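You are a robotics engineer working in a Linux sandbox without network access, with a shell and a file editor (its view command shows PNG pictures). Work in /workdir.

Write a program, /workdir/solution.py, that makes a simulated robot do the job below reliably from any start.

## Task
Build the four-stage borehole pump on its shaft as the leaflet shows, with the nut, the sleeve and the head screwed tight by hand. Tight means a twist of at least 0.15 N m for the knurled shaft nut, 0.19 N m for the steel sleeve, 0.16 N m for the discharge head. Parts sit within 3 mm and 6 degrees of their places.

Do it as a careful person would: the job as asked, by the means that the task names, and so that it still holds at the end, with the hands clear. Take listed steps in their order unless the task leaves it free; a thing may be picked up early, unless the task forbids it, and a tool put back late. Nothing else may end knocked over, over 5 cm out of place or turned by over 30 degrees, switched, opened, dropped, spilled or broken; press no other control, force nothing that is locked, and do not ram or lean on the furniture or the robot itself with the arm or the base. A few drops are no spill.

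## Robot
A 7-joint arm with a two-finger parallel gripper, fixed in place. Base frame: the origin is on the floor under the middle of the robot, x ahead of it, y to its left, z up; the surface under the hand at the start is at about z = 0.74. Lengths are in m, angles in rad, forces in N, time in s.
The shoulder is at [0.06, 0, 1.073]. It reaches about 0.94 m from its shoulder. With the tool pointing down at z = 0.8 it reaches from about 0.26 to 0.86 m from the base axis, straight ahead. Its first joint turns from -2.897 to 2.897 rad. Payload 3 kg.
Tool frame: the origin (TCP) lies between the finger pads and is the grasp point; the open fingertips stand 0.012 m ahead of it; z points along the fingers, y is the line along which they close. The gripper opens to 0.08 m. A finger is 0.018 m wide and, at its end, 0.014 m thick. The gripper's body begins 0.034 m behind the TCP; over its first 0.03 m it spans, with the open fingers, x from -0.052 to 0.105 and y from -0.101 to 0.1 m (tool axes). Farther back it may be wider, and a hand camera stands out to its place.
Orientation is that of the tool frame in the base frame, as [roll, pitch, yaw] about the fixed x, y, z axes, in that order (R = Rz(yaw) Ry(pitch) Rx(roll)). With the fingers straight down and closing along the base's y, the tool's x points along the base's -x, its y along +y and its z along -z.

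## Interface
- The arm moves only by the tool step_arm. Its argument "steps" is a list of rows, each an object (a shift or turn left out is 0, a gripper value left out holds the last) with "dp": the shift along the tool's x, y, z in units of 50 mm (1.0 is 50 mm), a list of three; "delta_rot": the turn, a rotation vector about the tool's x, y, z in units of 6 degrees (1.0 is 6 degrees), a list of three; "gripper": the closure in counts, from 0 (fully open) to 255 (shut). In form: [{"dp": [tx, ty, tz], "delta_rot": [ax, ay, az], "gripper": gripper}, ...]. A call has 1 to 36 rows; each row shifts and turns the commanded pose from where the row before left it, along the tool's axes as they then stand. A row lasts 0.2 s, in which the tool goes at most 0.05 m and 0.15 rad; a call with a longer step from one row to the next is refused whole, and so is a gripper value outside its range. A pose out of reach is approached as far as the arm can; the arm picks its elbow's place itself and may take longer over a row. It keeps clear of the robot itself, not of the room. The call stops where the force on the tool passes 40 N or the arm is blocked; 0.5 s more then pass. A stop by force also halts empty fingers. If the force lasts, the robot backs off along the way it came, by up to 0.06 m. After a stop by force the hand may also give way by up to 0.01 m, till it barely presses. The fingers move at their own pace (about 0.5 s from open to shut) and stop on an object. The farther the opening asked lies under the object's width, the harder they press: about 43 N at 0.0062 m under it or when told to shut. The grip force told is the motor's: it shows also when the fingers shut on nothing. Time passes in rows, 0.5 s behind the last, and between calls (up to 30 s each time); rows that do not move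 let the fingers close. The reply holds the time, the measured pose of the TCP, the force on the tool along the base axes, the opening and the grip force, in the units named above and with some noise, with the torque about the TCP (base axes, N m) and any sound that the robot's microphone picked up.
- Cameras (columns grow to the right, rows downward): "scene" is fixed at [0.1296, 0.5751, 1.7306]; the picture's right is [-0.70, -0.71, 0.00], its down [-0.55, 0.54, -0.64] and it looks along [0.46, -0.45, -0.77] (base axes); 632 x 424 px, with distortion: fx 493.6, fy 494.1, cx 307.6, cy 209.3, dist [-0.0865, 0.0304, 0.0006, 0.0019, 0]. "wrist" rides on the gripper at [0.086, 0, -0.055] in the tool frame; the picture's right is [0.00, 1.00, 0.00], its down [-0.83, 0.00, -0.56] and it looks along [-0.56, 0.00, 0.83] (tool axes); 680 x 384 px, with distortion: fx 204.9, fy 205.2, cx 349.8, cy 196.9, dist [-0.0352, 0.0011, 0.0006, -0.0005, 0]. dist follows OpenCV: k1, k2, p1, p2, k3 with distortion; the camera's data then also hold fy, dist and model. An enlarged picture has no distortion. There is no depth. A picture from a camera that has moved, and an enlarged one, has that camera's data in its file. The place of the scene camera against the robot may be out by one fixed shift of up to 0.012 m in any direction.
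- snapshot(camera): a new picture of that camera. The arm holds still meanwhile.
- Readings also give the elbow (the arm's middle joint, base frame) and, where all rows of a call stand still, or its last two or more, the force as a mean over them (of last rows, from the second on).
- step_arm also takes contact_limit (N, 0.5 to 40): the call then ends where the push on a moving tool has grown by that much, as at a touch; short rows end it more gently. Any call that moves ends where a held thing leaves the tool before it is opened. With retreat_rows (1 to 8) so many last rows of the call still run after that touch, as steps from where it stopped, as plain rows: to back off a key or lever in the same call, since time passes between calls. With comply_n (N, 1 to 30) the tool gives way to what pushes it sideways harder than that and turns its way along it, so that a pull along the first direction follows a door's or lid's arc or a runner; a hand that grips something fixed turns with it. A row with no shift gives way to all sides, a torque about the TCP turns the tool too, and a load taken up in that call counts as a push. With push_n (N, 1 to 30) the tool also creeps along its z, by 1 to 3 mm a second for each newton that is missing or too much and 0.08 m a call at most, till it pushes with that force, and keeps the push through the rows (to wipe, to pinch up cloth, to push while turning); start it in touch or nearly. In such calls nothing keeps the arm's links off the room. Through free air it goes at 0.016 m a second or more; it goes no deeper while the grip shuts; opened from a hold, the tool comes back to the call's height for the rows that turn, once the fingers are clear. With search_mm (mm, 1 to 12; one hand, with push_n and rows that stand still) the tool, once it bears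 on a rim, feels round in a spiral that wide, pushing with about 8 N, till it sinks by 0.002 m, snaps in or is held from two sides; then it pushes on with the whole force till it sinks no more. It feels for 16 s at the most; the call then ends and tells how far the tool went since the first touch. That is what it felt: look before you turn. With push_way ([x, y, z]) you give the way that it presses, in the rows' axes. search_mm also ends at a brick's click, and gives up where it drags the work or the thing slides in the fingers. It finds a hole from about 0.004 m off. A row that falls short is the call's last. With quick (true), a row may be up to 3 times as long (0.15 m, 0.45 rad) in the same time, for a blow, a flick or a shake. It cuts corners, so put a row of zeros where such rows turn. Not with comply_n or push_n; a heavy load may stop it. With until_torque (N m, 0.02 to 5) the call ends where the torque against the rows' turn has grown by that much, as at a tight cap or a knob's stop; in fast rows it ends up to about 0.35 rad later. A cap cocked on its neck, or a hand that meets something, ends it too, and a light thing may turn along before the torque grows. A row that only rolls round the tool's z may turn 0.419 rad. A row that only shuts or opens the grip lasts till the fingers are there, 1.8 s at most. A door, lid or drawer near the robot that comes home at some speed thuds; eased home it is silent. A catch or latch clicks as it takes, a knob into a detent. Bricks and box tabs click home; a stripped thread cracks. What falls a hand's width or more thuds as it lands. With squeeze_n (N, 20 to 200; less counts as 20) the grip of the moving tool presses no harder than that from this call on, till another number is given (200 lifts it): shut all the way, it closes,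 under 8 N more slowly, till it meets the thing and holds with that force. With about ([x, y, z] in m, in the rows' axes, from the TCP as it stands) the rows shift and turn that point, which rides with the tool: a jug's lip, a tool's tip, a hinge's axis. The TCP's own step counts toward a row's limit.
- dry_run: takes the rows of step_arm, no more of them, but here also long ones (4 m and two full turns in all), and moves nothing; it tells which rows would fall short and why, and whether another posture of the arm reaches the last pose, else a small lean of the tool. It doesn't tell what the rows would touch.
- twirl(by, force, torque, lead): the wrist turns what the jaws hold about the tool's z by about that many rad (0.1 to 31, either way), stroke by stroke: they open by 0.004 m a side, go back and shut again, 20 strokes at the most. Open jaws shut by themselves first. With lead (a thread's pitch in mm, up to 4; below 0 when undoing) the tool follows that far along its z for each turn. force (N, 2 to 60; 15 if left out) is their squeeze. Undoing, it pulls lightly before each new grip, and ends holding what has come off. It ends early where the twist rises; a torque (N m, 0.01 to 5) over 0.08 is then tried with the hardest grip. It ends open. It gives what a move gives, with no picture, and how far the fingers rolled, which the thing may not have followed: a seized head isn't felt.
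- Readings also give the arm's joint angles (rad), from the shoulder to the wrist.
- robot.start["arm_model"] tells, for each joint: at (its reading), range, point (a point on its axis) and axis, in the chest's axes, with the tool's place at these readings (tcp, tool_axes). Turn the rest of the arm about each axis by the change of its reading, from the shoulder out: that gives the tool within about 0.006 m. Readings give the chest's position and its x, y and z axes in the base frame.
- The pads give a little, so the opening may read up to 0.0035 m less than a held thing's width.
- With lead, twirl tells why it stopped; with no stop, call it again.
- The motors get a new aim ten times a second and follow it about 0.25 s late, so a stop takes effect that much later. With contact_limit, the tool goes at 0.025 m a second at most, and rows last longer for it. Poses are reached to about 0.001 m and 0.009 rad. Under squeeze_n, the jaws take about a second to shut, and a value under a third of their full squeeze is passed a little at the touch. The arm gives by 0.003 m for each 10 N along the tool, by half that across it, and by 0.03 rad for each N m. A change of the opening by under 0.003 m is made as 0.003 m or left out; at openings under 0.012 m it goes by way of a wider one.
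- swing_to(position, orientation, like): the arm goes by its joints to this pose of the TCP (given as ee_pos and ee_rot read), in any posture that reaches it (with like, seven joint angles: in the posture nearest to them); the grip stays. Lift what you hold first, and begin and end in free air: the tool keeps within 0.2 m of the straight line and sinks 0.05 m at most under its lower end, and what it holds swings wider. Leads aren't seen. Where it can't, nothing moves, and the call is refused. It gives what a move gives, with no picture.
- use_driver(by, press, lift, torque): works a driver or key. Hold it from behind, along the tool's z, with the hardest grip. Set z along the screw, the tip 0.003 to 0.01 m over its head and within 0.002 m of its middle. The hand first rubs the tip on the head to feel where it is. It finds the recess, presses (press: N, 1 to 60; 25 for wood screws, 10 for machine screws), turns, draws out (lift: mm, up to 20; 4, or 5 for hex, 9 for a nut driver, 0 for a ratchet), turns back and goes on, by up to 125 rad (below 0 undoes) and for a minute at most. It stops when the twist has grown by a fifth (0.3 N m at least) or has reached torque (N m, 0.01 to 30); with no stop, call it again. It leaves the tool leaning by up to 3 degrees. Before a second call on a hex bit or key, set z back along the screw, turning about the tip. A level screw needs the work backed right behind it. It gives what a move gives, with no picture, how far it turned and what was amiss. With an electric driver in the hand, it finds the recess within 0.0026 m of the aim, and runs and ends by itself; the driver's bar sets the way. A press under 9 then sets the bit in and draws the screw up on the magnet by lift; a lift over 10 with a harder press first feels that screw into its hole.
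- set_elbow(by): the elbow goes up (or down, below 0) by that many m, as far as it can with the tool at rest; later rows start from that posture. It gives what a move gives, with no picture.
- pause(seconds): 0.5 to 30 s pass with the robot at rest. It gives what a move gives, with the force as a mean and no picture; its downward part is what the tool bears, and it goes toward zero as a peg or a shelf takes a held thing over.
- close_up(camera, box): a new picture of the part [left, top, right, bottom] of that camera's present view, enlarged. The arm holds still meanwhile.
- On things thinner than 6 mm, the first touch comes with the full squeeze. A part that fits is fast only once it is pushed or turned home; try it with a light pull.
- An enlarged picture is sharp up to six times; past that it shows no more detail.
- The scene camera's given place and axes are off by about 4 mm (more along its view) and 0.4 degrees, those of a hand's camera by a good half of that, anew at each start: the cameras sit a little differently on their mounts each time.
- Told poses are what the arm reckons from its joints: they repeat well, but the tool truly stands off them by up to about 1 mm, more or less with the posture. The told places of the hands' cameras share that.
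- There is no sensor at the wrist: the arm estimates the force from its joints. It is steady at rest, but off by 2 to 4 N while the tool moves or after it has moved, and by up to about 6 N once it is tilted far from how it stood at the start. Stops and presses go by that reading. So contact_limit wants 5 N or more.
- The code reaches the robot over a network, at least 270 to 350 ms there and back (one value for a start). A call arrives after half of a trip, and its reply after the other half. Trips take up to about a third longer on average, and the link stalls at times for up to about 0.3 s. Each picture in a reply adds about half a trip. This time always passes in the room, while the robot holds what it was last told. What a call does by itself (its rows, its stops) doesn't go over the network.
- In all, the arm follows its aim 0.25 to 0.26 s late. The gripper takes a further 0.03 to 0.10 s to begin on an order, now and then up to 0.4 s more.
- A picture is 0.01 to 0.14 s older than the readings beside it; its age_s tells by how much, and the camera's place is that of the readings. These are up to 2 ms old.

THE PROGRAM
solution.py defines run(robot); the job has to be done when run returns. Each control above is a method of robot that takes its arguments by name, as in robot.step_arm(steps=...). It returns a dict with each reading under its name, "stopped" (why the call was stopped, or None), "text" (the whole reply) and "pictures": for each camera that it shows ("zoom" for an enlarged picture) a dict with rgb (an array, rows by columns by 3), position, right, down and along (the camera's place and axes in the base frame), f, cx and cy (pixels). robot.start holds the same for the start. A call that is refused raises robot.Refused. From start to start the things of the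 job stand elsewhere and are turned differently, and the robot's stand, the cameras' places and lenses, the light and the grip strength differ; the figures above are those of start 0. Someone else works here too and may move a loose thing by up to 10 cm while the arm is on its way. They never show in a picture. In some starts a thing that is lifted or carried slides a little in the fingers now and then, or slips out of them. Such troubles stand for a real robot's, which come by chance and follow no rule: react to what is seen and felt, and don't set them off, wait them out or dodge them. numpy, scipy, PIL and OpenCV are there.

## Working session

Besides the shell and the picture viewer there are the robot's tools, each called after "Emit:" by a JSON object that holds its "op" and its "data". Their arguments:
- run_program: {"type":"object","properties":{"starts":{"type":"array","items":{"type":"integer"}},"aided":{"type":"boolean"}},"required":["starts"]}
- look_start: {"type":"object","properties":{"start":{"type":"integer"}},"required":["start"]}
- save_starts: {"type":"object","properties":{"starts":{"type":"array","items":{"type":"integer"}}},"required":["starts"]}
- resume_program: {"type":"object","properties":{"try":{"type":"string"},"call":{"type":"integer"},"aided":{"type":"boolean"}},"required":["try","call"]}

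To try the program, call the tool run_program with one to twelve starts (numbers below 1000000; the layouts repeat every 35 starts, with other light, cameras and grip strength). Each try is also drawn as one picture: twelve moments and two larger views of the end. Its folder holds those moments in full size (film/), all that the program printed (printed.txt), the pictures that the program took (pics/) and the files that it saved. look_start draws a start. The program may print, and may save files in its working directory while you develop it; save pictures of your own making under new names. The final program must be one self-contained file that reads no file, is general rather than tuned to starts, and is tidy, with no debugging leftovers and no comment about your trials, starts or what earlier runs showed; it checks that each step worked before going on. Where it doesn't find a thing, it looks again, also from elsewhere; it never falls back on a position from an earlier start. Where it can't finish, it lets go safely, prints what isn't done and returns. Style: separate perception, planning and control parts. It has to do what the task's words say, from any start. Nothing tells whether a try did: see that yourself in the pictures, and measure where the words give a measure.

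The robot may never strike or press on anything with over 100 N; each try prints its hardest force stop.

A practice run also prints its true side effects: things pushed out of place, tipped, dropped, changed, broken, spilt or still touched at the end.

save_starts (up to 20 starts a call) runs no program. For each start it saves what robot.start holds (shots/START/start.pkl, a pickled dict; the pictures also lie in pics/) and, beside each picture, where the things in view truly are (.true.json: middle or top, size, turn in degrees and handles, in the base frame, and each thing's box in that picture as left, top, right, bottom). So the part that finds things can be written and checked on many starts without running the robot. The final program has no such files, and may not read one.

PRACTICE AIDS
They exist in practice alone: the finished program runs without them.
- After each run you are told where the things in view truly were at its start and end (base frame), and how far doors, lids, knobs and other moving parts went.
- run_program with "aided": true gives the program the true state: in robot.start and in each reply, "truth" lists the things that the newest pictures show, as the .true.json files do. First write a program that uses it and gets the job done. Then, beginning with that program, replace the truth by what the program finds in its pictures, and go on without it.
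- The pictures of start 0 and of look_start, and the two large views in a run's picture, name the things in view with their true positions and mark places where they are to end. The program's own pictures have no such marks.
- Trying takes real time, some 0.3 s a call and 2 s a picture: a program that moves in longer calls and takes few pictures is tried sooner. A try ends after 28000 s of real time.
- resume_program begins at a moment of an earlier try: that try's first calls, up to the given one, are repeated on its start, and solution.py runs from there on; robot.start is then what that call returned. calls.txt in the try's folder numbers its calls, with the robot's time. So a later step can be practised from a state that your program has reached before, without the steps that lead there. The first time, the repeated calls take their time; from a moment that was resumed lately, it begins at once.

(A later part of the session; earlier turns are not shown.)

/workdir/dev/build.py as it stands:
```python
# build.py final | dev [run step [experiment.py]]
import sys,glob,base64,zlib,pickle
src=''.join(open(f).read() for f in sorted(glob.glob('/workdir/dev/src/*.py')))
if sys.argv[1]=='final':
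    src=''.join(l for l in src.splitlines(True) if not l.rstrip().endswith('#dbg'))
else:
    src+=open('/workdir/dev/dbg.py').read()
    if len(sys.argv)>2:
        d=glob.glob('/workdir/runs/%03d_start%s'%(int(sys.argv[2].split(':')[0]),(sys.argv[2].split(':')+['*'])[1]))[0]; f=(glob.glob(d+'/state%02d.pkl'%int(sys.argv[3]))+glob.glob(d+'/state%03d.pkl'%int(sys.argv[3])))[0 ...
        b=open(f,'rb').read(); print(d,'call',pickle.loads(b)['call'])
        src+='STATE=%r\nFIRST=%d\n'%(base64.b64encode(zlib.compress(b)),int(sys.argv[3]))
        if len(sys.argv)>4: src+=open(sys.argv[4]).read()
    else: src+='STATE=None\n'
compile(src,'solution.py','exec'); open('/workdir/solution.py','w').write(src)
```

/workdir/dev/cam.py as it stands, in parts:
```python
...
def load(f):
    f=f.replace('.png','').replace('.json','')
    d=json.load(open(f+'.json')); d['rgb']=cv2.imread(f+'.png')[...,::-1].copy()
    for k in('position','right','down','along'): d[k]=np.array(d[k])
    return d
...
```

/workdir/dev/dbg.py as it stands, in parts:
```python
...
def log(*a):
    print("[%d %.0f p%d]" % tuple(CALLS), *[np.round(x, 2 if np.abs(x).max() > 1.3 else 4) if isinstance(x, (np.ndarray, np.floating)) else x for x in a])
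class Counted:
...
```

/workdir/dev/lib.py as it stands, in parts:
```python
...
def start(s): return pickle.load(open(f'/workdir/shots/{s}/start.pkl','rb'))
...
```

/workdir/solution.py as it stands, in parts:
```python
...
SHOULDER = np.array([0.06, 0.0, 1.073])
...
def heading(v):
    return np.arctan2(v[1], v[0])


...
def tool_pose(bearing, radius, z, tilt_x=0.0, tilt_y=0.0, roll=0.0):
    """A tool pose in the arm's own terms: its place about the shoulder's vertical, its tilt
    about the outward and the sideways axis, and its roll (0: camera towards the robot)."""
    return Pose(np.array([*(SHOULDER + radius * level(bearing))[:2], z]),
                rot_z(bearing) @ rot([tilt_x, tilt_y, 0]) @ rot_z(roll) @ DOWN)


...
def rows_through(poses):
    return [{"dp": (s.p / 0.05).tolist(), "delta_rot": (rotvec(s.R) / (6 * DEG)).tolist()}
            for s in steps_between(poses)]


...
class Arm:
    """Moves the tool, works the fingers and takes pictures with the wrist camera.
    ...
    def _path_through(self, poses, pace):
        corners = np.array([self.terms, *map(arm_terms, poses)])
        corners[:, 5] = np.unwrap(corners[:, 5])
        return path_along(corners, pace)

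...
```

```bash
cd /workdir; python3 - <<'E'
import pickle
d=pickle.load(open('shots/0/start.pkl','rb')) if __import__('os').path.exists('shots/0/start.pkl') else None
print(d['arm_model'])
E
grep -n "dbg" dev/src/*.py | cut -c1-220; ls dev/exp; cat dev/sub.py; cat dev/brief.sh dev/short.sh
```

```text
{'at': [-0.10699, -0.35465, -0.49061, 2.08864, -0.16703, 1.37375, -0.53861], 'range': [[-2.86234, 2.86234], [-1.72788, 1.72788], [-2.86234, 2.86234], [0.10472, 3.03687], [-2.86234, 2.86234], [-0.57596, 3.12414], [-3.64774, 2.07694]], 'point': [[0.06, 0.0, 0.0], [0.06, 0.0, 0.0], [-0.0491, 0.0117, 0.2963], [0.0146, -0.0342, 0.3216], [0.3446, -0.2471, 0.3253], [0.3446, -0.2471, 0.3253], [0.42, -0.292, 0.2181]], 'axis': [[0.0, 0.0, 1.0], [0.1068, 0.9943, 0.0], [-0.3453, 0.0371, 0.9378], [0.5335, 0.8298, 0.1636], [0.8418, -0.5021, -0.198], [0.5124, 0.8588, 0.0006], [-0.0017, 0.0017, -1.0]], 'slides': [False, False, False, False, False, False, False], 'tcp': [0.4198, -0.2919, 0.1181], 'tool_axes': [[-1.0, -0.0006, 0.0017], [-0.0006, 1.0, 0.0017], [-0.0017, 0.0017, -1.0]]}
dev/src/50_measure.py:131:    log("  look", thing.kind.name, thing.centre, (thing.centre - believed.centre)[:2] / MM, round(lean_of(thing.pose.R) / DEG), [round(q, 2) for _, q in fits])  #dbg
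dev/src/70_arm.py:44:        self.reply = reply; self.force = np.array(reply["force"])  #dbg
dev/src/70_arm.py:45:        if self.stopped or reply.get("heard"): log("   !", (self.stopped or "")[:70], reply.get("heard"), self.pose.p, self.force, self.opening, self.joints if 'blocked' in (self.stopped or '') else 
dev/src/70_arm.py:81:            log("   short", self.terms, arm_terms(goal), self.reply["joint angles"])  #dbg
dev/src/70_arm.py:89:        if "would fall short" in reply: log("   dry", arm_terms(goals[-1]), reply["text"][:200])  #dbg
dev/src/70_arm.py:101:            log("   swung", self.joints)  #dbg
dev/src/70_arm.py:106:        log("   elbow", self.joints, self.reply["elbow"], self.reply["text"][:100])  #dbg
dev/src/70_arm.py:114:        log("   settle", (self.pose.p - goal.p) / MM, rotvec(self.pose.R @ goal.R.T) / DEG)  #dbg
dev/src/70_arm.py:119:        log("   feel", (self.pose.p - goal.p) / MM, self.force)  #dbg
dev/src/70_arm.py:125:        log("   probe", self.opening, opening, self.reply["finger_force"])  #dbg
dev/src/70_arm.py:134:            log("   grip first", self.opening, self.reply["finger_force"])  #dbg
dev/src/70_arm.py:137:        log("   grip", self.opening, self.reply["finger_force"])  #dbg
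dev/src/70_arm.py:157:        log("   twirl", self.pose.p, self.opening, self.reply.get("fingers rolled"), self.reply.get("strokes"))  #dbg
dev/src/80_job.py:118:            log("stand", stand.p, heading(stand.R[:, 0]), quality)  #dbg
dev/src/80_job.py:121:                log("leaflet", self.bench.leaflet and self.bench.leaflet.p)  #dbg
dev/src/80_job.py:143:        log("calib", stand.p, heading(stand.R[:, 0]), mount, quality)  #dbg
dev/src/80_job.py:144:        log("hex", (axis.p - stand.p) / MM, tip_quality, heading(axis.R[:, 0]) / DEG)  #dbg
dev/src/80_job.py:160:        log("survey", [(t.kind.name.split()[-1], *t.centre[:2].round(3).tolist()) for t in self.bench.things])  #dbg
dev/src/80_job.py:235:        log("  grasp", arm_terms(grasp.tool), grasp.straight, round(grasp.opening, 3), round(grasp.cost, 1))  #dbg
dev/src/80_job.py:239:        log("  hover", (pose.p - thing.pose.p)[:2] / MM, round(quality, 2))  #dbg
dev/src/80_job.py:260:        log("  in hand", (found.p - arm.load.pose.p) / MM, rotvec(found.R @ arm.load.pose.R.T) / DEG, round(quality, 2))  #dbg
dev/src/80_job.py:275:            log("  set down", arm_terms(tool), round(lean_of((tool @ arm.load.pose).R) / DEG))  #dbg
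dev/src/80_job.py:313:            log("  rake", arm_terms(start), arm_terms(end), len(pulls))  #dbg
dev/src/80_job.py:348:                    log("  bring in", thing.kind.name, thing.centre)  #dbg
dev/src/80_job.py:370:            log("  foot at", (arm.pose.p[2] - drop - TABLE_Z) / MM)  #dbg
dev/src/80_job.py:385:        log("  on pump", (pose.p - self.axis.at_height(home).p) / MM, lean_of(pose.R) / DEG, round(quality, 2))  #dbg
dev/src/80_job.py:471:        log("  side grasp", arm_terms(tools[index]))  #dbg
dev/src/80_job.py:564:            checkpoint(self, self.done)  #dbg
flip.py
flipnut.py
head1.py
head2.py
head3.py
lodged.py
nut.py
one.py
onestep.py
pull.py
rake.py
rest.py
stand.py
tip.py
unflip.py
def sub(f,*pairs):
    f='/workdir/dev/src/'+f; s=open(f).read()
    for a,b in pairs:
        if isinstance(a,tuple):
            i=s.index(a[0]); j=s.index(a[1],i) if a[1] else len(s); s=s[:i]+b+s[j:]
        else:
            assert a in s,a
            s=s.replace(a,b)
    open(f,'w').write(s)
#!/bin/bash
# brief.sh RUN : only the notable lines
for d in $(ls -d /workdir/runs/$(printf %03d $1)_start${2:-*}); do echo "== $d"
python3 - $d/printed.txt <<'P'
import sys,re
L=open(sys.argv[1]).read().splitlines()
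q={}
for l in L:
    m=re.search(r'(hover|in hand|on pump).* ([\d.]+)$',l)
    if m: q.setdefault(m[1],[]).append(float(m[2]))
    if re.search(r'settle|   feel|grip |foot at|twirl|STEP|changed by as much|rose to the torque|calib|hex|stand \[|leaflet \[|grasp .* True',l): continue
    if m and float(m[2])>.72: continue
    k=re.search(r'  look .*\] 0 \[([\d.]+)',l)
    if k and float(k[1])>.8: continue
    print(l.strip()[:(150 if 'survey' not in l else 330)])
P
done
#!/bin/bash
for d in $(ls -d /workdir/runs/$(printf %03d $1)_start*); do echo "== ${d##*start}"; grep -E "^Step|^Stopped|   ! |short|side grasp" $d/printed.txt | grep -v "twist at the wrist\|changed by as much\|held thing left\|come off its thread\|dry" | cut -c1-150; done
```

```bash
cd /workdir; grep -n "swing_to\|set_elbow" runs/060_start23/calls.txt runs/060_start25/calls.txt runs/060_start20/calls.txt
```

```text
runs/060_start23/calls.txt:144:144 258.3 s swing_to
runs/060_start23/calls.txt:234:234 407.4 s set_elbow
runs/060_start23/calls.txt:322:322 745.2 s set_elbow
runs/060_start23/calls.txt:395:395 946.1 s set_elbow
runs/060_start23/calls.txt:494:494 1225.7 s swing_to
runs/060_start23/calls.txt:515:515 1269.3 s swing_to
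runs/060_start23/calls.txt:550:550 1331.5 s swing_to
runs/060_start25/calls.txt:249:249 419.6 s set_elbow
runs/060_start25/calls.txt:335:335 730.0 s swing_to
runs/060_start25/calls.txt:377:377 803.0 s swing_to
runs/060_start25/calls.txt:411:411 858.7 s swing_to
runs/060_start25/calls.txt:463:463 1026.5 s set_elbow
runs/060_start20/calls.txt:146:146 253.0 s set_elbow
runs/060_start20/calls.txt:183:183 327.9 s swing_to
runs/060_start20/calls.txt:384:384 457.5 s swing_to
```

```bash
cd /workdir; python3 dev/build.py dev; cat >> solution.py <<'E'

def run(robot):
    arm = Arm(Counted(robot))
    log("start", arm.terms, arm.joints, arm.reply["elbow"])
    b = heading(np.array([0.327, 0.037, 0]) - SHOULDER)
    for r in (0.31, 0.30, 0.29, 0.28, 0.27, 0.26):
        for z in (1.0, 0.95, 0.9, 0.85, 0.8):
            g = tool_pose(b, r, z, roll=arm.roll)
            rep = robot.dry_run(steps=rows_through([arm.pose] + arm._path_through([g], 1.0)))
            print(r, z, rep["text"][:200].replace("\n", " "))
E
```

```text
(no output)
```

Emit:
{"op": "resume_program", "data": {"try": "060_start20", "call": 176}}

```text
start 20: the program ran to its end; ended at 323 s after 31 calls; force stops 0; side effects: none; picture: runs/061_start20/film.png
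truly, at the start (base frame, m): stage impeller middle [0.561, 0.053, 0.751], turned 78.0 degrees; diffuser bowl middle [0.619, -0.214, 0.751], turned 137.0 degrees; stage impeller middle [0.752, 0.122, 0.751], turned 101.0 degrees; diffuser bowl middle [0.52, -0.374, 0.751], turned -149.0 degrees; stage impeller middle [0.38, 0.031, 0.751], turned -29.0 degrees; diffuser bowl middle [0.502, -0.154, 0.751], turned -27.0 degrees; stage impeller middle [0.774, -0.053, 0.751], turned -89.0 degrees; diffuser bowl middle [0.478, -0.026, 0.751], turned -172.0 degrees; shaft bush middle [0.576, 0.131, 0.746], turned 162.0 degrees; valve seat middle [0.583, 0.286, 0.758], turned 157.0 degrees; check valve middle [0.63, 0.125, 0.752], turned 162.0 degrees; knurled shaft nut middle [0.791, 0.03, 0.746], turned -5.0 degrees; steel sleeve middle [0.667, -0.41, 0.768], turned -84.0 degrees; discharge head middle [0.788, -0.15, 0.759], turned 65.0 degrees
truly, at the end (base frame, m): diffuser bowl middle [0.605, -0.051, 0.848], turned 158.0 degrees; diffuser bowl middle [0.52, -0.374, 0.751], turned -149.0 degrees; stage impeller middle [0.327, 0.037, 0.751], turned -30.0 degrees; diffuser bowl middle [0.605, -0.049, 0.826], turned -17.0 degrees; diffuser bowl middle [0.605, -0.05, 0.804], turned -172.0 degrees; shaft bush middle [0.576, 0.131, 0.746], turned 162.0 degrees; valve seat middle [0.583, 0.286, 0.758], turned 157.0 degrees; check valve middle [0.63, 0.125, 0.752], turned 162.0 degrees; knurled shaft nut middle [0.791, 0.03, 0.746], turned -5.0 degrees; steel sleeve middle [0.667, -0.41, 0.768], turned -84.0 degrees; discharge head middle [0.788, -0.15, 0.759], turned 65.0 degrees
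[1 0 p1] start [ 0.1354  0.3199  0.9998 -0.0036  0.0003 -0.0739] [-0.11 -0.66  0.26  2.86  0.2   0.93 -0.08] [-0.068, 0.036, 1.372]
0.31 1.0 every row is in reach
0.31 0.95 every row is in reach
0.31 0.9 every row is in reach
0.31 0.85 every row is in reach
0.31 0.8 every row is in reach
0.3 1.0 every row is in reach
0.3 0.95 every row is in reach
0.3 0.9 every row is in reach
0.3 0.85 every row is in reach
0.3 0.8 every row is in reach
0.29 1.0 every row is in reach
0.29 0.95 every row is in reach
0.29 0.9 every row is in reach
0.29 0.85 every row is in reach
0.29 0.8 every row is in reach
0.28 1.0 every row is in reach
0.28 0.95 every row is in reach
0.28 0.9 every row is in reach
0.28 0.85 every row is in reach
0.28 0.8 every row is in reach
0.27 1.0 every row is in reach
0.27 0.95 every row is in reach
0.27 0.9 every row is in reach
0.27 0.85 every row is in reach
0.27 0.8 every row is in reach
0.26 1.0 every row is in reach
0.26 0.95 every row is in reach
0.26 0.9 would fall short: row 5 (row 5: the arm would meet the robot's body; short by 0.005 m and 0.0 rad; another posture of the arm reaches the last pose)
0.26 0.85 every row is in reach
0.26 0.8 every row is in reach
```

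```bash
cd /workdir; python3 dev/build.py dev
```

```text
(no output)
```

Emit:
{"op": "run_program", "data": {"starts": [20,23,25]}}

```text
start 20: the program ran to its end; ended at 1558 s after 577 calls; force stops 0; side effects: none; picture: runs/062_start20/film.png
truly, at the start (base frame, m): stage impeller middle [0.561, 0.053, 0.751], turned 78.0 degrees; diffuser bowl middle [0.619, -0.214, 0.751], turned 137.0 degrees; stage impeller middle [0.752, 0.122, 0.751], turned 101.0 degrees; diffuser bowl middle [0.52, -0.374, 0.751], turned -149.0 degrees; stage impeller middle [0.38, 0.031, 0.751], turned -29.0 degrees; diffuser bowl middle [0.502, -0.154, 0.751], turned -27.0 degrees; stage impeller middle [0.774, -0.053, 0.751], turned -89.0 degrees; diffuser bowl middle [0.478, -0.026, 0.751], turned -172.0 degrees; shaft bush middle [0.576, 0.131, 0.746], turned 162.0 degrees; valve seat middle [0.583, 0.286, 0.758], turned 157.0 degrees; check valve middle [0.63, 0.125, 0.752], turned 162.0 degrees; knurled shaft nut middle [0.791, 0.03, 0.746], turned -5.0 degrees; steel sleeve middle [0.667, -0.41, 0.768], turned -84.0 degrees; discharge head middle [0.788, -0.15, 0.759], turned 65.0 degrees
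truly, at the end (base frame, m): valve seat middle [0.605, -0.05, 0.899], turned 129.0 degrees; check valve middle [0.605, -0.051, 0.925], turned 152.0 degrees; steel sleeve middle [0.605, -0.05, 0.856], turned -97.0 degrees; discharge head middle [0.605, -0.05, 0.939], turned 49.0 degrees; leaflet middle [0.963, -0.057, 0.873], turned -85.0 degrees
0.1858  0.3859] 0.40350032369569167 0.98
[572 1528 p118]    feel [-0.0473 -0.2922 -0.1859] [ 0.1 -1.2  2.3]
[573 1529 p118]    settle [ 0.1527 -0.0922  0.3141] [-0.1629 -0.2615  0.2556]
[574 1554 p118]    ! the twist at the wrist rose to the torque asked for None [ 0.6051 -0.05    0.9555] [-0.2 -1.   1.9] 0.0652 
[574 1554 p118]    twirl [ 0.6051 -0.05    0.9555] 0.0652 1.222 3
[576 1555 p119]   on pump [ 0.1846  0.2256 -0.0733] 0.2393826339169792 0.96
The pump is built.
END [577, 1557.6, 119]

start 23: the program ran to its end; ended at 1354 s after 572 calls; force stops 1, the hardest at 40 N; side effects: none; picture: runs/062_start23/film.png
truly, at the start (base frame, m): stage impeller middle [0.384, 0.081, 0.751], turned -39.0 degrees; diffuser bowl middle [0.654, 0.254, 0.751], turned -21.0 degrees; stage impeller middle [0.386, 0.211, 0.751], turned -101.0 degrees; diffuser bowl middle [0.606, -0.203, 0.751], turned -100.0 degrees; stage impeller middle [0.534, 0.136, 0.751], turned -62.0 degrees; diffuser bowl middle [0.56, -0.122, 0.751], turned -164.0 degrees; stage impeller middle [0.732, 0.358, 0.751], turned -74.0 degrees; diffuser bowl middle [0.706, -0.242, 0.751], turned -46.0 degrees; shaft bush middle [0.526, -0.038, 0.746], turned -173.0 degrees; valve seat middle [0.849, 0.254, 0.758], turned 178.0 degrees; check valve middle [0.633, 0.173, 0.752], turned -73.0 degrees; knurled shaft nut middle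 [0.702, 0.153, 0.746], turned 155.0 degrees; steel sleeve middle [0.428, -0.202, 0.768], turned -94.0 degrees; discharge head middle [0.648, -0.095, 0.759], turned 30.0 degrees
truly, at the end (base frame, m): diffuser bowl middle [0.605, 0.05, 0.826], turned -41.0 degrees; diffuser bowl middle [0.605, 0.05, 0.848], turned -70.0 degrees; diffuser bowl middle [0.605, 0.05, 0.804], turned -141.0 degrees; diffuser bowl middle [0.605, 0.05, 0.87], turned -19.0 degrees; valve seat middle [0.605, 0.05, 0.899], turned 173.0 degrees; check valve middle [0.605, 0.05, 0.925], turned -84.0 degrees; steel sleeve middle [0.534, 0.267, 0.811], turned -20.0 degrees; discharge head middle [0.48, -0.143, 0.759], turned 11.0 degrees
 get where it was sent. Not done: steel sleeve, discharge head.
[572 1354 p112]    ! stopped in row 1: the arm was blocked (arm near the robot's body); the None [0.5151 0.2782 0.9463] [-1.7 -1.   3.3] 0.0712 [ 2.27  1.5  -1.34  2.42 -0.32  0.44  2.06]
[572 1354 p112]    short [ 0.55  0.53  0.95 -1.39 -0.72 -1.1 ] [ 0.55  0.53  1.08 -1.39 -0.72 -1.1 ] [2.274, 1.499, -1.34, 2.417, -0.321, 0.443, 2.063]
The hand could not be withdrawn: the arm did not get where it was sent.
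END [572, 1353.5, 112]

start 25: the program ran to its end; ended at 1100 s after 451 calls; force stops 0; side effects: none; picture: runs/062_start25/film.png
truly, at the start (base frame, m): stage impeller middle [0.017, 0.549, 0.751], turned -90.0 degrees; diffuser bowl middle [0.447, 0.503, 0.751], turned -85.0 degrees; stage impeller middle [-0.045, 0.709, 0.751], turned 60.0 degrees; diffuser bowl middle [0.326, 0.421, 0.751], turned 57.0 degrees; stage impeller middle [0.252, 0.525, 0.751], turned 33.0 degrees; diffuser bowl middle [-0.105, 0.575, 0.751], turned 49.0 degrees; stage impeller middle [0.259, 0.752, 0.751], turned -134.0 degrees; diffuser bowl middle [0.189, 0.454, 0.751], turned 82.0 degrees; shaft bush middle [0.373, 0.63, 0.746], turned -17.0 degrees; valve seat middle [0.055, 0.766, 0.758], turned -120.0 degrees; check valve middle [-0.192, 0.6, 0.752], turned -35.0 degrees; knurled shaft nut middle [0.103, 0.692, 0.746], turned -79.0 degrees; steel sleeve middle [0.391, 0.742, 0.768], turned -39.0 degrees; discharge head middle [0.252, 0.649, 0.759], turned -167.0 degrees
truly, at the end (base frame, m): valve seat middle [0.151, 0.605, 0.899], turned -130.0 degrees; check valve middle [0.151, 0.605, 0.925], turned -64.0 degrees; steel sleeve middle [0.15, 0.605, 0.856], turned -163.0 degrees; discharge head middle [0.15, 0.605, 0.939], turned -177.0 degrees; leaflet middle [0.195, 0.964, 0.873], turned 7.0 degrees
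ump [ 0.1072 -0.0296 -0.1132] 0.400155557236444 0.96
[442 1070 p95]    feel [ 0.1633 -0.4536  0.6132] [-0.8 -0.7 -0.8]
[447 1075 p95]    settle [ 0.7633 -0.0536  0.1132] [-0.033  -0.0079  0.3041]
[448 1096 p95]    ! the twist at the wrist rose to the torque asked for None [0.1496 0.6049 0.9548] [-0.3 -0.8 -1.5] 0.0647 
[448 1096 p95]    twirl [0.1496 0.6049 0.9548] 0.0647 0.017 2
[450 1098 p96]   on pump [-0.0899 -0.0225  0.09  ] 0.3537421844413417 0.98
The pump is built.
END [451, 1099.9, 96]
```

```bash
cd /workdir; grep -n "STEP 12\|STEP 13" runs/062_start23/printed.txt | head; awk '/STEP 12/{f=1} f' runs/062_start23/printed.txt | grep -v "settle\|feel\|grip\|in hand\|twirl\|on pump" | cut -c1-260 | head -90
```

```text
203:[338 763 p77] STEP 12 steel sleeve [0.264, 0.105, -0.176, 2.182, 0.023, 0.855, -0.274]
233:[391 931 p86] STEP 13 discharge head [0.01, 0.113, 0.08, 2.185, -0.012, 0.843, 0.173]
260:[432 1001 p93] STEP 12 steel sleeve [0.14, 0.07, -0.052, 2.154, 0.005, 0.916, 0.953]
270:[448 1028 p95] STEP 12 steel sleeve [-0.077, 0.208, -0.229, 2.58, 0.148, 0.363, 0.941]
306:[495 1219 p100] STEP 12 steel sleeve [-0.576, 0.401, 1.103, 2.201, -0.49, 0.815, -1.759]
341:[561 1341 p112] STEP 12 steel sleeve [2.265, 1.553, -1.281, 2.393, -0.248, 0.447, 2.066]
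344:[562 1342 p112] STEP 12 steel sleeve [2.271, 1.522, -1.312, 2.407, -0.291, 0.445, 2.068]
347:[563 1344 p112] STEP 12 steel sleeve [2.274, 1.496, -1.34, 2.417, -0.328, 0.445, 2.068]
351:[564 1345 p112] STEP 12 steel sleeve [2.274, 1.497, -1.34, 2.417, -0.326, 0.445, 2.066]
355:[565 1346 p112] STEP 12 steel sleeve [2.274, 1.497, -1.34, 2.417, -0.326, 0.445, 2.066]
[338 763 p77] STEP 12 steel sleeve [0.264, 0.105, -0.176, 2.182, 0.023, 0.855, -0.274]
[341 770 p78]   look steel sleeve [ 0.4287 -0.2035  0.768 ] [0.44 3.44] 90 [0.81, 0.2]
[342 770 p78]   grasp [-0.4251  0.4077  0.768  -0.082  -0.0298 -1.2224] False 0.074 3.5
[345 778 p79]   hover [-0.2557  0.0797] 0.89
[349 785 p79]   set down [-0.49  0.45  0.85  1.49  0.   -1.57] 0
[359 807 p81]   look steel sleeve [ 0.4546 -0.2064  0.8105] [1.29 1.67] 0 [0.85, 0.86]
[360 807 p81]   grasp [-0.482   0.4453  0.876  -0.     -0.     -1.0888] True 0.074 0.0
[362 810 p82]   hover [-0.1421  0.0324] 0.88
[378 841 p83]    ! stopped in row 11: the force on the tool changed by as much as was ask None [0.606  0.0494 0.9265] [0.  0.  1.6] 0.056 
[378 841 p83]   foot at 50.01
[389 929 p85]    ! the twist at the wrist rose to the torque asked for None [0.6057 0.0502 0.9216] [-2.2  0.7  0.9] 0.0712 
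[391 931 p86] STEP 13 discharge head [0.01, 0.113, 0.08, 2.185, -0.012, 0.843, 0.173]
[394 935 p87]   look discharge head [ 0.6483 -0.096   0.7592] [1.35 2.65] 0 [0.98, 0.98, 0.54]
[395 935 p87]   grasp [-0.1618  0.5961  0.776  -0.1287 -0.228  -0.514 ] False 0.061 2.3
[397 943 p87]    elbow [-0.04  0.11 -0.1   2.19 -0.21  0.62  0.69] [0.1771, -0.013, 1.3779] time_s: 943.3
ee_pos: [0.643, -0.092, 1.0006]
ee_rot: [3.14, 0.262, 2.466]
force: [-0.2, -1.2, 2.9]

[399 946 p88]   hover [-0.3367  0.3053] 0.95
[402 951 p88]   set down [-0.3281  0.5441  0.7762 -0.1302 -0.2251 -0.5243] 0
[412 967 p90]   look discharge head [ 0.5755 -0.1765  0.7592] [-0.0516  0.1178] 0 [0.95, 0.95, 0.57]
[413 967 p90]   grasp [-0.3299  0.5449  0.776  -0.     -0.     -0.8954] True 0.061 0.0
[416 976 p91]   hover [-0.6156  0.1692] 0.94
[429 998 p92]   foot at 178.49
Step 13: no thread is found; the steel sleeve has to be turned over.
[432 1001 p93] STEP 12 steel sleeve [0.14, 0.07, -0.052, 2.154, 0.005, 0.916, 0.953]
[442 1015 p94]   set down [-0.328   0.4449  0.7754  0.0022  0.0013 -1.048 ] 0
[448 1028 p95] STEP 12 steel sleeve [-0.077, 0.208, -0.229, 2.58, 0.148, 0.363, 0.941]
[463 1126 p97]    ! the force on the tool passed its limit at 40 N (the readings are from  None [0.6056 0.0499 0.9253] [-1.3  1.8  1.7] 0.0564 
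[466 1132 p97]    ! stopped in row 10: the force on the tool changed by as much as was ask None [0.6056 0.0499 0.9252] [-2.6  1.5  2.2] 0.0564 
[476 1147 p98]    ! stopped in row 10: the force on the tool changed by as much as was ask None [0.6051 0.0496 0.9247] [-2.4  2.6  0.7] 0.0564 
[484 1192 p99]    ! it has come off its thread and is still held None [0.605  0.0512 0.9306] [-2.6  0.9  0.5] 0.0562 
[489 1205 p99]   set down [0.51 0.55 0.88 0.   0.   2.1 ] 180
[493 1216 p100]    ! stopped in row 4: the force on the tool changed by as much as was aske None [0.5369 0.2645 0.8774] [-2.3  1.2  0.7] 0.0562 
[495 1219 p100] STEP 12 steel sleeve [-0.576, 0.401, 1.103, 2.201, -0.49, 0.815, -1.759]
[503 1233 p102]    probe 0.0337 0.0336 0.0
[512 1250 p104]    swung [ 0.16 -0.02  0.34  2.06  0.    1.1  -2.1 ]
[514 1251 p105]   look steel sleeve [0.5349 0.2649 0.8105] [-0.7014  0.2536] 0 [0.89, 0.9]
[515 1251 p105]   grasp [ 0.51  0.54  0.85 -1.28 -0.74  2.09] False 0.074 8.7
[518 1262 p106]   hover [ 1.94 -0.92] 0.92
[522 1268 p106]   set down [0.44 0.55 0.77 0.08 0.01 1.64] 90
[527 1277 p107]   set down [0.45 0.55 0.77 0.23 0.01 1.63] 90
[536 1296 p108]    swung [-0.34 -0.02  0.84  2.06  0.02  1.1  -1.66]
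[538 1298 p109]   look steel sleeve [0.5327 0.2619 0.768 ] [-3.36 -3.24] 90 [0.72, 0.22, 0.72]
[539 1298 p109]   grasp [ 0.61  0.54  0.77 -0.    0.    1.47] False 0.074 3.6
[542 1305 p110]   hover [ 0.4941 -0.6023] 0.82
[546 1312 p110]    dry [ 0.51  0.54  0.87 -1.36 -0.79 -1.05] would fall short: row 26, 27 (row 26: joint 5, 7 at its end (1 is at the shoulder); short by 0.021 m and 0.017 rad; another posture of the arm reaches the last pose)
[547 1312 p110]   set down [ 0.51  0.54  0.87 -1.57 -0.   -1.57] 0
[553 1327 p111]   set down [ 0.51  0.54  0.85 -1.36 -0.78 -1.05] 0
[558 1337 p112]    ! stopped in row 3: the force on the tool changed by as much as was aske None [0.534  0.2668 0.864 ] [-1.5 -0.8  3.4] 0.0553 
[561 1341 p112]    short [ 0.55  0.53  0.92 -1.39 -0.72 -1.1 ] [ 0.55  0.53  1.   -1.4  -0.72 -1.1 ] [2.265, 1.553, -1.281, 2.393, -0.248, 0.447, 2.066]
Step 13: the arm did not get where it was sent.
[561 1341 p112] STEP 12 steel sleeve [2.265, 1.553, -1.281, 2.393, -0.248, 0.447, 2.066]
[562 1342 p112]    short [ 0.55  0.53  0.93 -1.39 -0.72 -1.1 ] [ 0.55  0.53  1.   -1.39 -0.72 -1.1 ] [2.271, 1.522, -1.312, 2.407, -0.291, 0.445, 2.068]
Step 13: the arm did not get where it was sent.
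[562 1342 p112] STEP 12 steel sleeve [2.271, 1.522, -1.312, 2.407, -0.291, 0.445, 2.068]
[563 1344 p112]    short [ 0.55  0.53  0.95 -1.39 -0.72 -1.1 ] [ 0.55  0.53  1.   -1.39 -0.72 -1.1 ] [2.274, 1.496, -1.34, 2.417, -0.328, 0.445, 2.068]
Step 13: the arm did not get where it was sent.
[563 1344 p112] STEP 12 steel sleeve [2.274, 1.496, -1.34, 2.417, -0.328, 0.445, 2.068]
[564 1345 p112]    ! stopped in row 1: the arm was blocked (arm near the robot's body); the None [0.5151 0.2784 0.9462] [-1.  -2.3  4.2] 0.0712 [ 2.27  1.5  -1.34  2.42 -0.33  0.44  2.07]
[564 1345 p112]    short [ 0.55  0.53  0.95 -1.39 -0.72 -1.09] [ 0.55  0.53  1.   -1.39 -0.72 -1.1 ] [2.274, 1.497, -1.34, 2.417, -0.326, 0.445, 2.066]
Step 13: the arm did not get where it was sent.
[564 1345 p112] STEP 12 steel sleeve [2.274, 1.497, -1.34, 2.417, -0.326, 0.445, 2.066]
[565 1346 p112]    ! stopped in row 1: the arm was blocked (arm near the robot's body); the None [0.5151 0.2783 0.9462] [-0.8 -1.6  4. ] 0.0712 [ 2.27  1.5  -1.34  2.42 -0.33  0.44  2.07]
[565 1346 p112]    short [ 0.55  0.53  0.95 -1.39 -0.72 -1.09] [ 0.55  0.53  1.   -1.39 -0.72 -1.09] [2.274, 1.497, -1.34, 2.417, -0.326, 0.445, 2.066]
Step 13: the arm did not get where it was sent.
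[565 1346 p112] STEP 12 steel sleeve [2.274, 1.497, -1.34, 2.417, -0.326, 0.445, 2.066]
[566 1347 p112]    ! stopped in row 2: the arm was blocked (arm near the robot's body); the None [0.5151 0.2783 0.9462] [-2.2 -1.8  4. ] 0.0712 [ 2.27  1.5  -1.34  2.42 -0.32  0.44  2.07]
[566 1347 p112]    short [ 0.55  0.53  0.95 -1.39 -0.72 -1.1 ] [ 0.55  0.53  1.   -1.39 -0.72 -1.09] [2.274, 1.497, -1.34, 2.417, -0.325, 0.445, 2.066]
Step 13: the arm did not get where it was sent.
[566 1347 p112] STEP 12 steel sleeve [2.274, 1.497, -1.34, 2.417, -0.325, 0.445, 2.066]
[567 1348 p112]    ! stopped in row 1: the arm was blocked (arm near the robot's body); the None [0.5151 0.2783 0.9462] [-0.4  0.   5.2] 0.0712 [ 2.27  1.5  -1.34  2.42 -0.32  0.44  2.07]
[567 1348 p112]    short [ 0.55  0.53  0.95 -1.4  -0.72 -1.1 ] [ 0.55  0.53  1.   -1.39 -0.72 -1.1 ] [2.274, 1.497, -1.34, 2.417, -0.325, 0.445, 2.066]
Step 13: the arm did not get where it was sent.
[567 1348 p112] STEP 12 steel sleeve [2.274, 1.497, -1.34, 2.417, -0.325, 0.445, 2.066]
[568 1349 p112]    ! stopped in row 1: the arm was blocked (arm near the robot's body); the None [0.5151 0.2783 0.9462] [-1.2 -1.1  5.5] 0.0712 [ 2.27  1.5  -1.34  2.42 -0.32  0.44  2.06]
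[568 1349 p112]    short [ 0.55  0.53  0.95 -1.39 -0.72 -1.09] [ 0.55  0.53  1.   -1.4  -0.72 -1.1 ] [2.274, 1.497, -1.34, 2.417, -0.325, 0.445, 2.065]
Step 13: the arm did not get where it was sent.
[568 1349 p112] STEP 12 steel sleeve [2.274, 1.497, -1.34, 2.417, -0.325, 0.445, 2.065]
[569 1350 p112]    ! stopped in row 1: the arm was blocked (arm near the robot's body); the None [0.5151 0.2783 0.9462] [-2.5 -0.2  4.5] 0.0712 [ 2.27  1.5  -1.34  2.42 -0.32  0.44  2.06]
[569 1350 p112]    short [ 0.55  0.53  0.95 -1.39 -0.72 -1.09] [ 0.55  0.53  1.   -1.39 -0.72 -1.09] [2.274, 1.499, -1.34, 2.417, -0.323, 0.445, 2.065]
Step 13: the arm did not get where it was sent.
[569 1350 p112] STEP 12 steel sleeve [2.274, 1.499, -1.34, 2.417, -0.323, 0.445, 2.065]
[570 1351 p112]    ! stopped in row 2: the arm was blocked (arm near the robot's body); the None [0.5151 0.2783 0.9462] [-1.  -1.2  2.9] 0.0712 [ 2.27  1.5  -1.34  2.42 -0.32  0.44  2.06]
[570 1351 p112]    short [ 0.55  0.53  0.95 -1.39 -0.72 -1.1 ] [ 0.55  0.53  1.   -1.39 -0.72 -1.09] [2.274, 1.499, -1.34, 2.417, -0.323, 0.445, 2.065]
Step 13: the arm did not get where it was sent.
[570 1351 p112] STEP 12 steel sleeve [2.274, 1.499, -1.34, 2.417, -0.323, 0.445, 2.065]
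[571 1352 p112]    ! stopped in row 2: the arm was blocked (arm near the robot's body); the None [0.5151 0.2782 0.9462] [-2.7 -1.3  3.8] 0.0712 [ 2.27  1.5  -1.34  2.42 -0.32  0.44  2.06]
[571 1352 p112]    short [ 0.55  0.53  0.95 -1.39 -0.72 -1.1 ] [ 0.55  0.53  1.   -1.39 -0.72 -1.1 ] [2.274, 1.499, -1.34, 2.417, -0.321, 0.445, 2.063]
```

```bash
cd /workdir; dev/brief.sh 62 20 | cut -c1-220 | head -40; grep -h "swung" runs/05[0-9]_start*/printed.txt runs/062*/printed.txt | wc -l; grep -h "   short\|blocked" runs/05[0-9]_start*/printed.txt | cut -c1-250 | head -40
```

```text
== /workdir/runs/062_start20
[30 58 p18] survey [('seat', 0.591, 0.298), ('valve', 0.627, 0.122), ('impeller', 0.742, 0.118), ('impeller', 0.38, 0.03), ('bowl', 0.48, -0.024), ('bowl', 0.504, -0.154), ('impeller', 0.558, 0.048), ('bush', 0.577, 0.13
[147 262 p39]    elbow [-0.31  0.22 -0.06  1.97  0.02  0.95 -0.09] [0.2011, -0.0498, 1.3631] time_s: 262.1
ee_pos: [0.6201, -0.2115, 1.0001]
ee_rot: [3.142, 0.003, 2.86]
force: [0.0, -0.2, 0.5]
[204 363 p50]   on pump [-0.0023  0.1191 -0.1652] 0.20887825810635863 0.69
[327 762 p72]   look steel sleeve [ 0.6716 -0.4087  0.768 ] [4.46 2.82] 90 [0.68, 0.29, 0.68]
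[328 762 p72]   grasp [-0.5508  0.7135  0.768  -0.0694 -0.0529 -0.9199] False 0.074 3.3
[335 777 p73]   set down [-0.61  0.55  0.85  1.48 -0.   -1.57] 0
[340 786 p74]   set down [-0.62  0.54  0.85  1.3   0.   -1.57] 0
[378 930 p82]    elbow [-0.152  0.689 -0.075  1.241  0.051  1.211  0.222] [0.32, -0.0459, 1.2649] time_s: 930.3
ee_pos: [0.786, -0.1495, 1.0001]
ee_rot: [-3.142, 0.002, 2.693]
force: [-1.5, -0.3, 2.
Step 13: no thread is found; the steel sleeve has to be turned over.
[403 970 p86]   set down [ 0.328   0.4448  0.7754  0.0033  0.0058 -0.5238] 0
[432 1133 p90]   set down [-0.51  0.55  0.88  0.    0.    1.57] 180
[441 1150 p92]   on pump [ 0.71  0.6  -6.7 ] 1.1131287506120795 0.0
[443 1153 p93]   on pump [ 0.34  0.09 -3.04] 0.4323694317270404 0.0
[446 1160 p93]    probe 0.0335 0.0336 0.1
[454 1172 p96]   look steel sleeve [ 0.5356 -0.2661  0.8105] [-0.4154 -0.8798] 180 [0.84, 0.83]
[455 1172 p96]   grasp [-0.51  0.54  0.85  1.45 -0.33  1.34] False 0.074 8.8
[462 1189 p97]   set down [-0.44  0.55  0.77 -0.09  0.01  1.5 ] 90
[464 1195 p97]    ! stopped in row 15: the held thing left the tool; the commanded pose is thud [ 0.5509 -0.2399  0.8702] [ 0.  -0.2  2.5] 0.0
Step 13: the steel sleeve slipped in the fingers.
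[478 1222 p103] survey [('sleeve', 0.573, -0.246), ('head', 0.481, 0.143)]
[480 1226 p104]   look steel sleeve [ 0.574  -0.2423  0.768 ] [1.06 3.8 ] 90 [0.78, 0.18, 0.78]
[481 1226 p104]   grasp [-0.5   0.57  0.77  0.09 -0.    1.52] False 0.074 3.5
[488 1243 p105]   set down [-0.51  0.55  0.85  1.48 -0.   -1.57] 0
The pump is built.
END [577, 1557.6, 119]
106
[500 1105 p114]    ! stopped in row 8: the arm was blocked (forearm on something outside);  None [0.6589 0.5404 0.7844] [-2.5 -1.6 -0.5] 0.076 [ 0.916  1.094 -0.183  1.25  -1.161  0.55  -1.232]
[518 1164 p118]    ! stopped in row 8: the arm was blocked (forearm on something outside);  None [0.6484 0.5462 0.7903] [-3.3 -2.  -1.5] 0.076 [ 0.95  1.07 -0.22  1.3  -1.32  0.52 -1.1 ]
[527 1195 p120]    ! stopped in row 6: the arm was blocked (forearm on something outside);  None [0.6682 0.5361 0.7772] [-2.2 -0.6 -1. ] 0.076 [ 1.02  1.18 -0.3   1.21 -1.45  0.67 -0.88]
[528 1198 p120]    ! stopped in row 2: the arm was blocked; the commanded pose is now the m None [0.6686 0.5358 0.7841] [-0.7 -2.4 -1.7] 0.076 [ 1.02  1.16 -0.3   1.22 -1.45  0.67 -0.89]
[528 1198 p120]    short [ 0.72  0.81  0.78 -0.82 -0.78  2.33] [ 0.72  0.81  1.   -0.82 -0.78  2.33] [1.023, 1.157, -0.3, 1.222, -1.454, 0.668, -0.887]
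[537 1226 p122]    ! stopped in row 8: the arm was blocked (forearm on something outside);  None [0.6525 0.5442 0.7911] [-0.9 -1.7  0. ] 0.076 [ 0.99  1.09 -0.26  1.29 -1.41  0.55 -0.99]
[546 1255 p124]    ! stopped in row 8: the arm was blocked (forearm on something outside);  None [0.6532 0.5431 0.7813] [-1.2 -1.7  1.9] 0.076 [ 0.96  1.1  -0.23  1.27 -1.32  0.54 -1.08]
[561 1322 p109]    short [-0.2675  0.5653  0.9287  0.0006 -0.0015 -1.2001] [-0.2687  0.5666  0.977   0.      0.     -1.1974] [0.648, 0.401, -0.944, 2.135, 0.452, 0.813, 0.89]
[562 1324 p109]    short [-0.2691  0.5649  0.9962 -0.0048 -0.0014 -1.1985] [-0.2687  0.5666  1.103   0.      0.     -1.2   ] [0.745, 0.262, -1.054, 2.096, 0.279, 0.93, 1.005]
```

View /workdir/runs/062_start23/film.png

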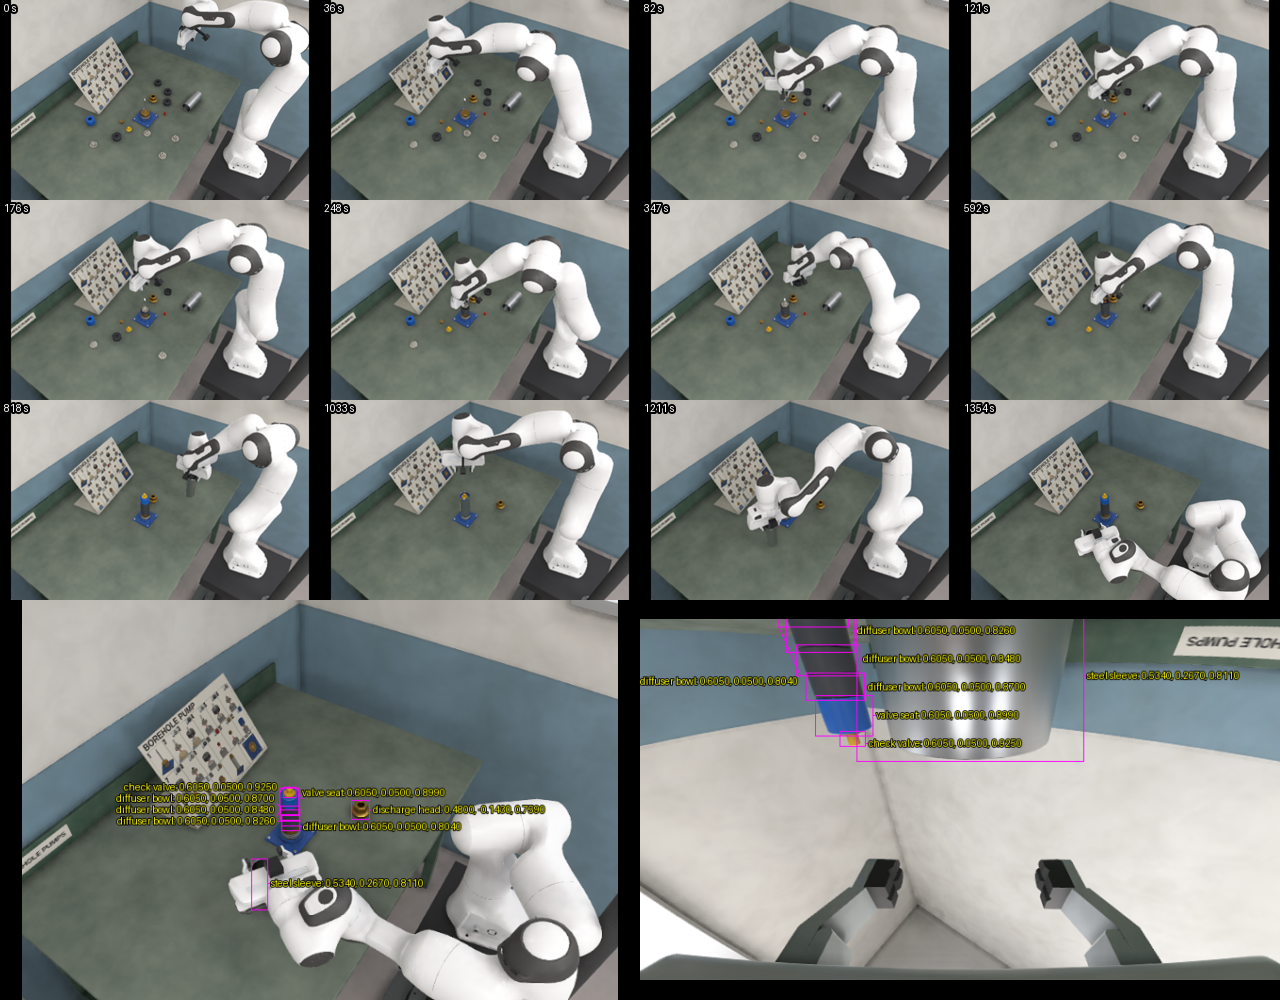

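```bash
cd /workdir; python3 dev/build.py dev; cat >> solution.py <<'E'

def run(robot):
    arm = Arm(Counted(robot))
    log("start", arm.terms, arm.joints, arm.reply["elbow"], arm.stopped)
    b = heading(np.array([0.327, 0.037, 0]) - SHOULDER)
    for r in (0.32, 0.27):
        for z in (1.0, 0.9, 0.8):
            g = tool_pose(b, r, z, roll=arm.roll)
            rep = robot.dry_run(steps=rows_through([arm.pose] + arm._path_through([g], 1.0)))
            print(r, z, rep["text"][:250].replace("\n", " "))
E
```

```text
(no output)
```

Emit:
{"op": "resume_program", "data": {"try": "060_start20", "call": 180}}

```text
start 20: the program ran to its end; ended at 324 s after 7 calls; force stops 0; side effects: none; picture: runs/063_start20/film.png
truly, at the start (base frame, m): stage impeller middle [0.561, 0.053, 0.751], turned 78.0 degrees; diffuser bowl middle [0.619, -0.214, 0.751], turned 137.0 degrees; stage impeller middle [0.752, 0.122, 0.751], turned 101.0 degrees; diffuser bowl middle [0.52, -0.374, 0.751], turned -149.0 degrees; stage impeller middle [0.38, 0.031, 0.751], turned -29.0 degrees; diffuser bowl middle [0.502, -0.154, 0.751], turned -27.0 degrees; stage impeller middle [0.774, -0.053, 0.751], turned -89.0 degrees; diffuser bowl middle [0.478, -0.026, 0.751], turned -172.0 degrees; shaft bush middle [0.576, 0.131, 0.746], turned 162.0 degrees; valve seat middle [0.583, 0.286, 0.758], turned 157.0 degrees; check valve middle [0.63, 0.125, 0.752], turned 162.0 degrees; knurled shaft nut middle [0.791, 0.03, 0.746], turned -5.0 degrees; steel sleeve middle [0.667, -0.41, 0.768], turned -84.0 degrees; discharge head middle [0.788, -0.15, 0.759], turned 65.0 degrees
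truly, at the end (base frame, m): diffuser bowl middle [0.605, -0.051, 0.848], turned 158.0 degrees; diffuser bowl middle [0.52, -0.374, 0.751], turned -149.0 degrees; stage impeller middle [0.327, 0.037, 0.751], turned -30.0 degrees; diffuser bowl middle [0.605, -0.049, 0.826], turned -17.0 degrees; diffuser bowl middle [0.605, -0.05, 0.804], turned -172.0 degrees; shaft bush middle [0.576, 0.131, 0.746], turned 162.0 degrees; valve seat middle [0.583, 0.286, 0.758], turned 157.0 degrees; check valve middle [0.63, 0.125, 0.752], turned 162.0 degrees; knurled shaft nut middle [0.791, 0.03, 0.746], turned -5.0 degrees; steel sleeve middle [0.667, -0.41, 0.768], turned -84.0 degrees; discharge head middle [0.788, -0.15, 0.759], turned 65.0 degrees
[1 0 p1] start [ 0.1367  0.2701  1.0006  0.0038  0.0027 -0.0821] [ 0.92 -1.16 -0.82  2.93 -0.76  1.31  0.7 ] [-0.0551, -0.249, 1.251] None
0.32 1.0 every row is in reach
0.32 0.9 every row is in reach
0.32 0.8 every row is in reach
0.27 1.0 every row is in reach
0.27 0.9 would fall short: row 5 (row 5: the arm would meet the robot's body; short by 0.008 m and 0.0 rad; another posture of the arm reaches the last pose)
0.27 0.8 would fall short: row 4, 5, 6, 7 (row 4: the arm would meet the robot's body; short by 0.028 m and 0.0 rad; another posture of the arm reaches the last pose)
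```

Emit:
{"op": "resume_program", "data": {"try": "060_start20", "call": 182}}

```text
start 20: the program ran to its end; ended at 328 s after 7 calls; force stops 0; side effects: none; picture: runs/064_start20/film.png
truly, at the start (base frame, m): stage impeller middle [0.561, 0.053, 0.751], turned 78.0 degrees; diffuser bowl middle [0.619, -0.214, 0.751], turned 137.0 degrees; stage impeller middle [0.752, 0.122, 0.751], turned 101.0 degrees; diffuser bowl middle [0.52, -0.374, 0.751], turned -149.0 degrees; stage impeller middle [0.38, 0.031, 0.751], turned -29.0 degrees; diffuser bowl middle [0.502, -0.154, 0.751], turned -27.0 degrees; stage impeller middle [0.774, -0.053, 0.751], turned -89.0 degrees; diffuser bowl middle [0.478, -0.026, 0.751], turned -172.0 degrees; shaft bush middle [0.576, 0.131, 0.746], turned 162.0 degrees; valve seat middle [0.583, 0.286, 0.758], turned 157.0 degrees; check valve middle [0.63, 0.125, 0.752], turned 162.0 degrees; knurled shaft nut middle [0.791, 0.03, 0.746], turned -5.0 degrees; steel sleeve middle [0.667, -0.41, 0.768], turned -84.0 degrees; discharge head middle [0.788, -0.15, 0.759], turned 65.0 degrees
truly, at the end (base frame, m): diffuser bowl middle [0.605, -0.051, 0.848], turned 158.0 degrees; stage impeller middle [0.605, -0.05, 0.849], turned 81.0 degrees; diffuser bowl middle [0.52, -0.374, 0.751], turned -149.0 degrees; stage impeller middle [0.327, 0.037, 0.751], turned -30.0 degrees; diffuser bowl middle [0.605, -0.049, 0.826], turned -17.0 degrees; diffuser bowl middle [0.605, -0.05, 0.804], turned -172.0 degrees; shaft bush middle [0.576, 0.131, 0.746], turned 162.0 degrees; valve seat middle [0.583, 0.286, 0.758], turned 157.0 degrees; check valve middle [0.63, 0.125, 0.752], turned 162.0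 degrees; knurled shaft nut middle [0.791, 0.03, 0.746], turned -5.0 degrees; steel sleeve middle [0.667, -0.41, 0.768], turned -84.0 degrees; discharge head middle [0.788, -0.15, 0.759], turned 65.0 degrees
[1 0 p1] start [ 0.1376  0.4506  1.0797 -0.0013  0.0031 -0.083 ] [ 1.38 -0.69 -1.07  2.33 -0.63  1.26  0.58] [0.0979, -0.182, 1.342] None
0.32 1.0 every row is in reach
0.32 0.9 every row is in reach
0.32 0.8 every row is in reach
0.27 1.0 every row is in reach
0.27 0.9 would fall short: row 9 (row 9: the arm would meet the robot's body; short by 0.005 m and 0.0 rad; another posture of the arm reaches the last pose)
0.27 0.8 every row is in reach
```

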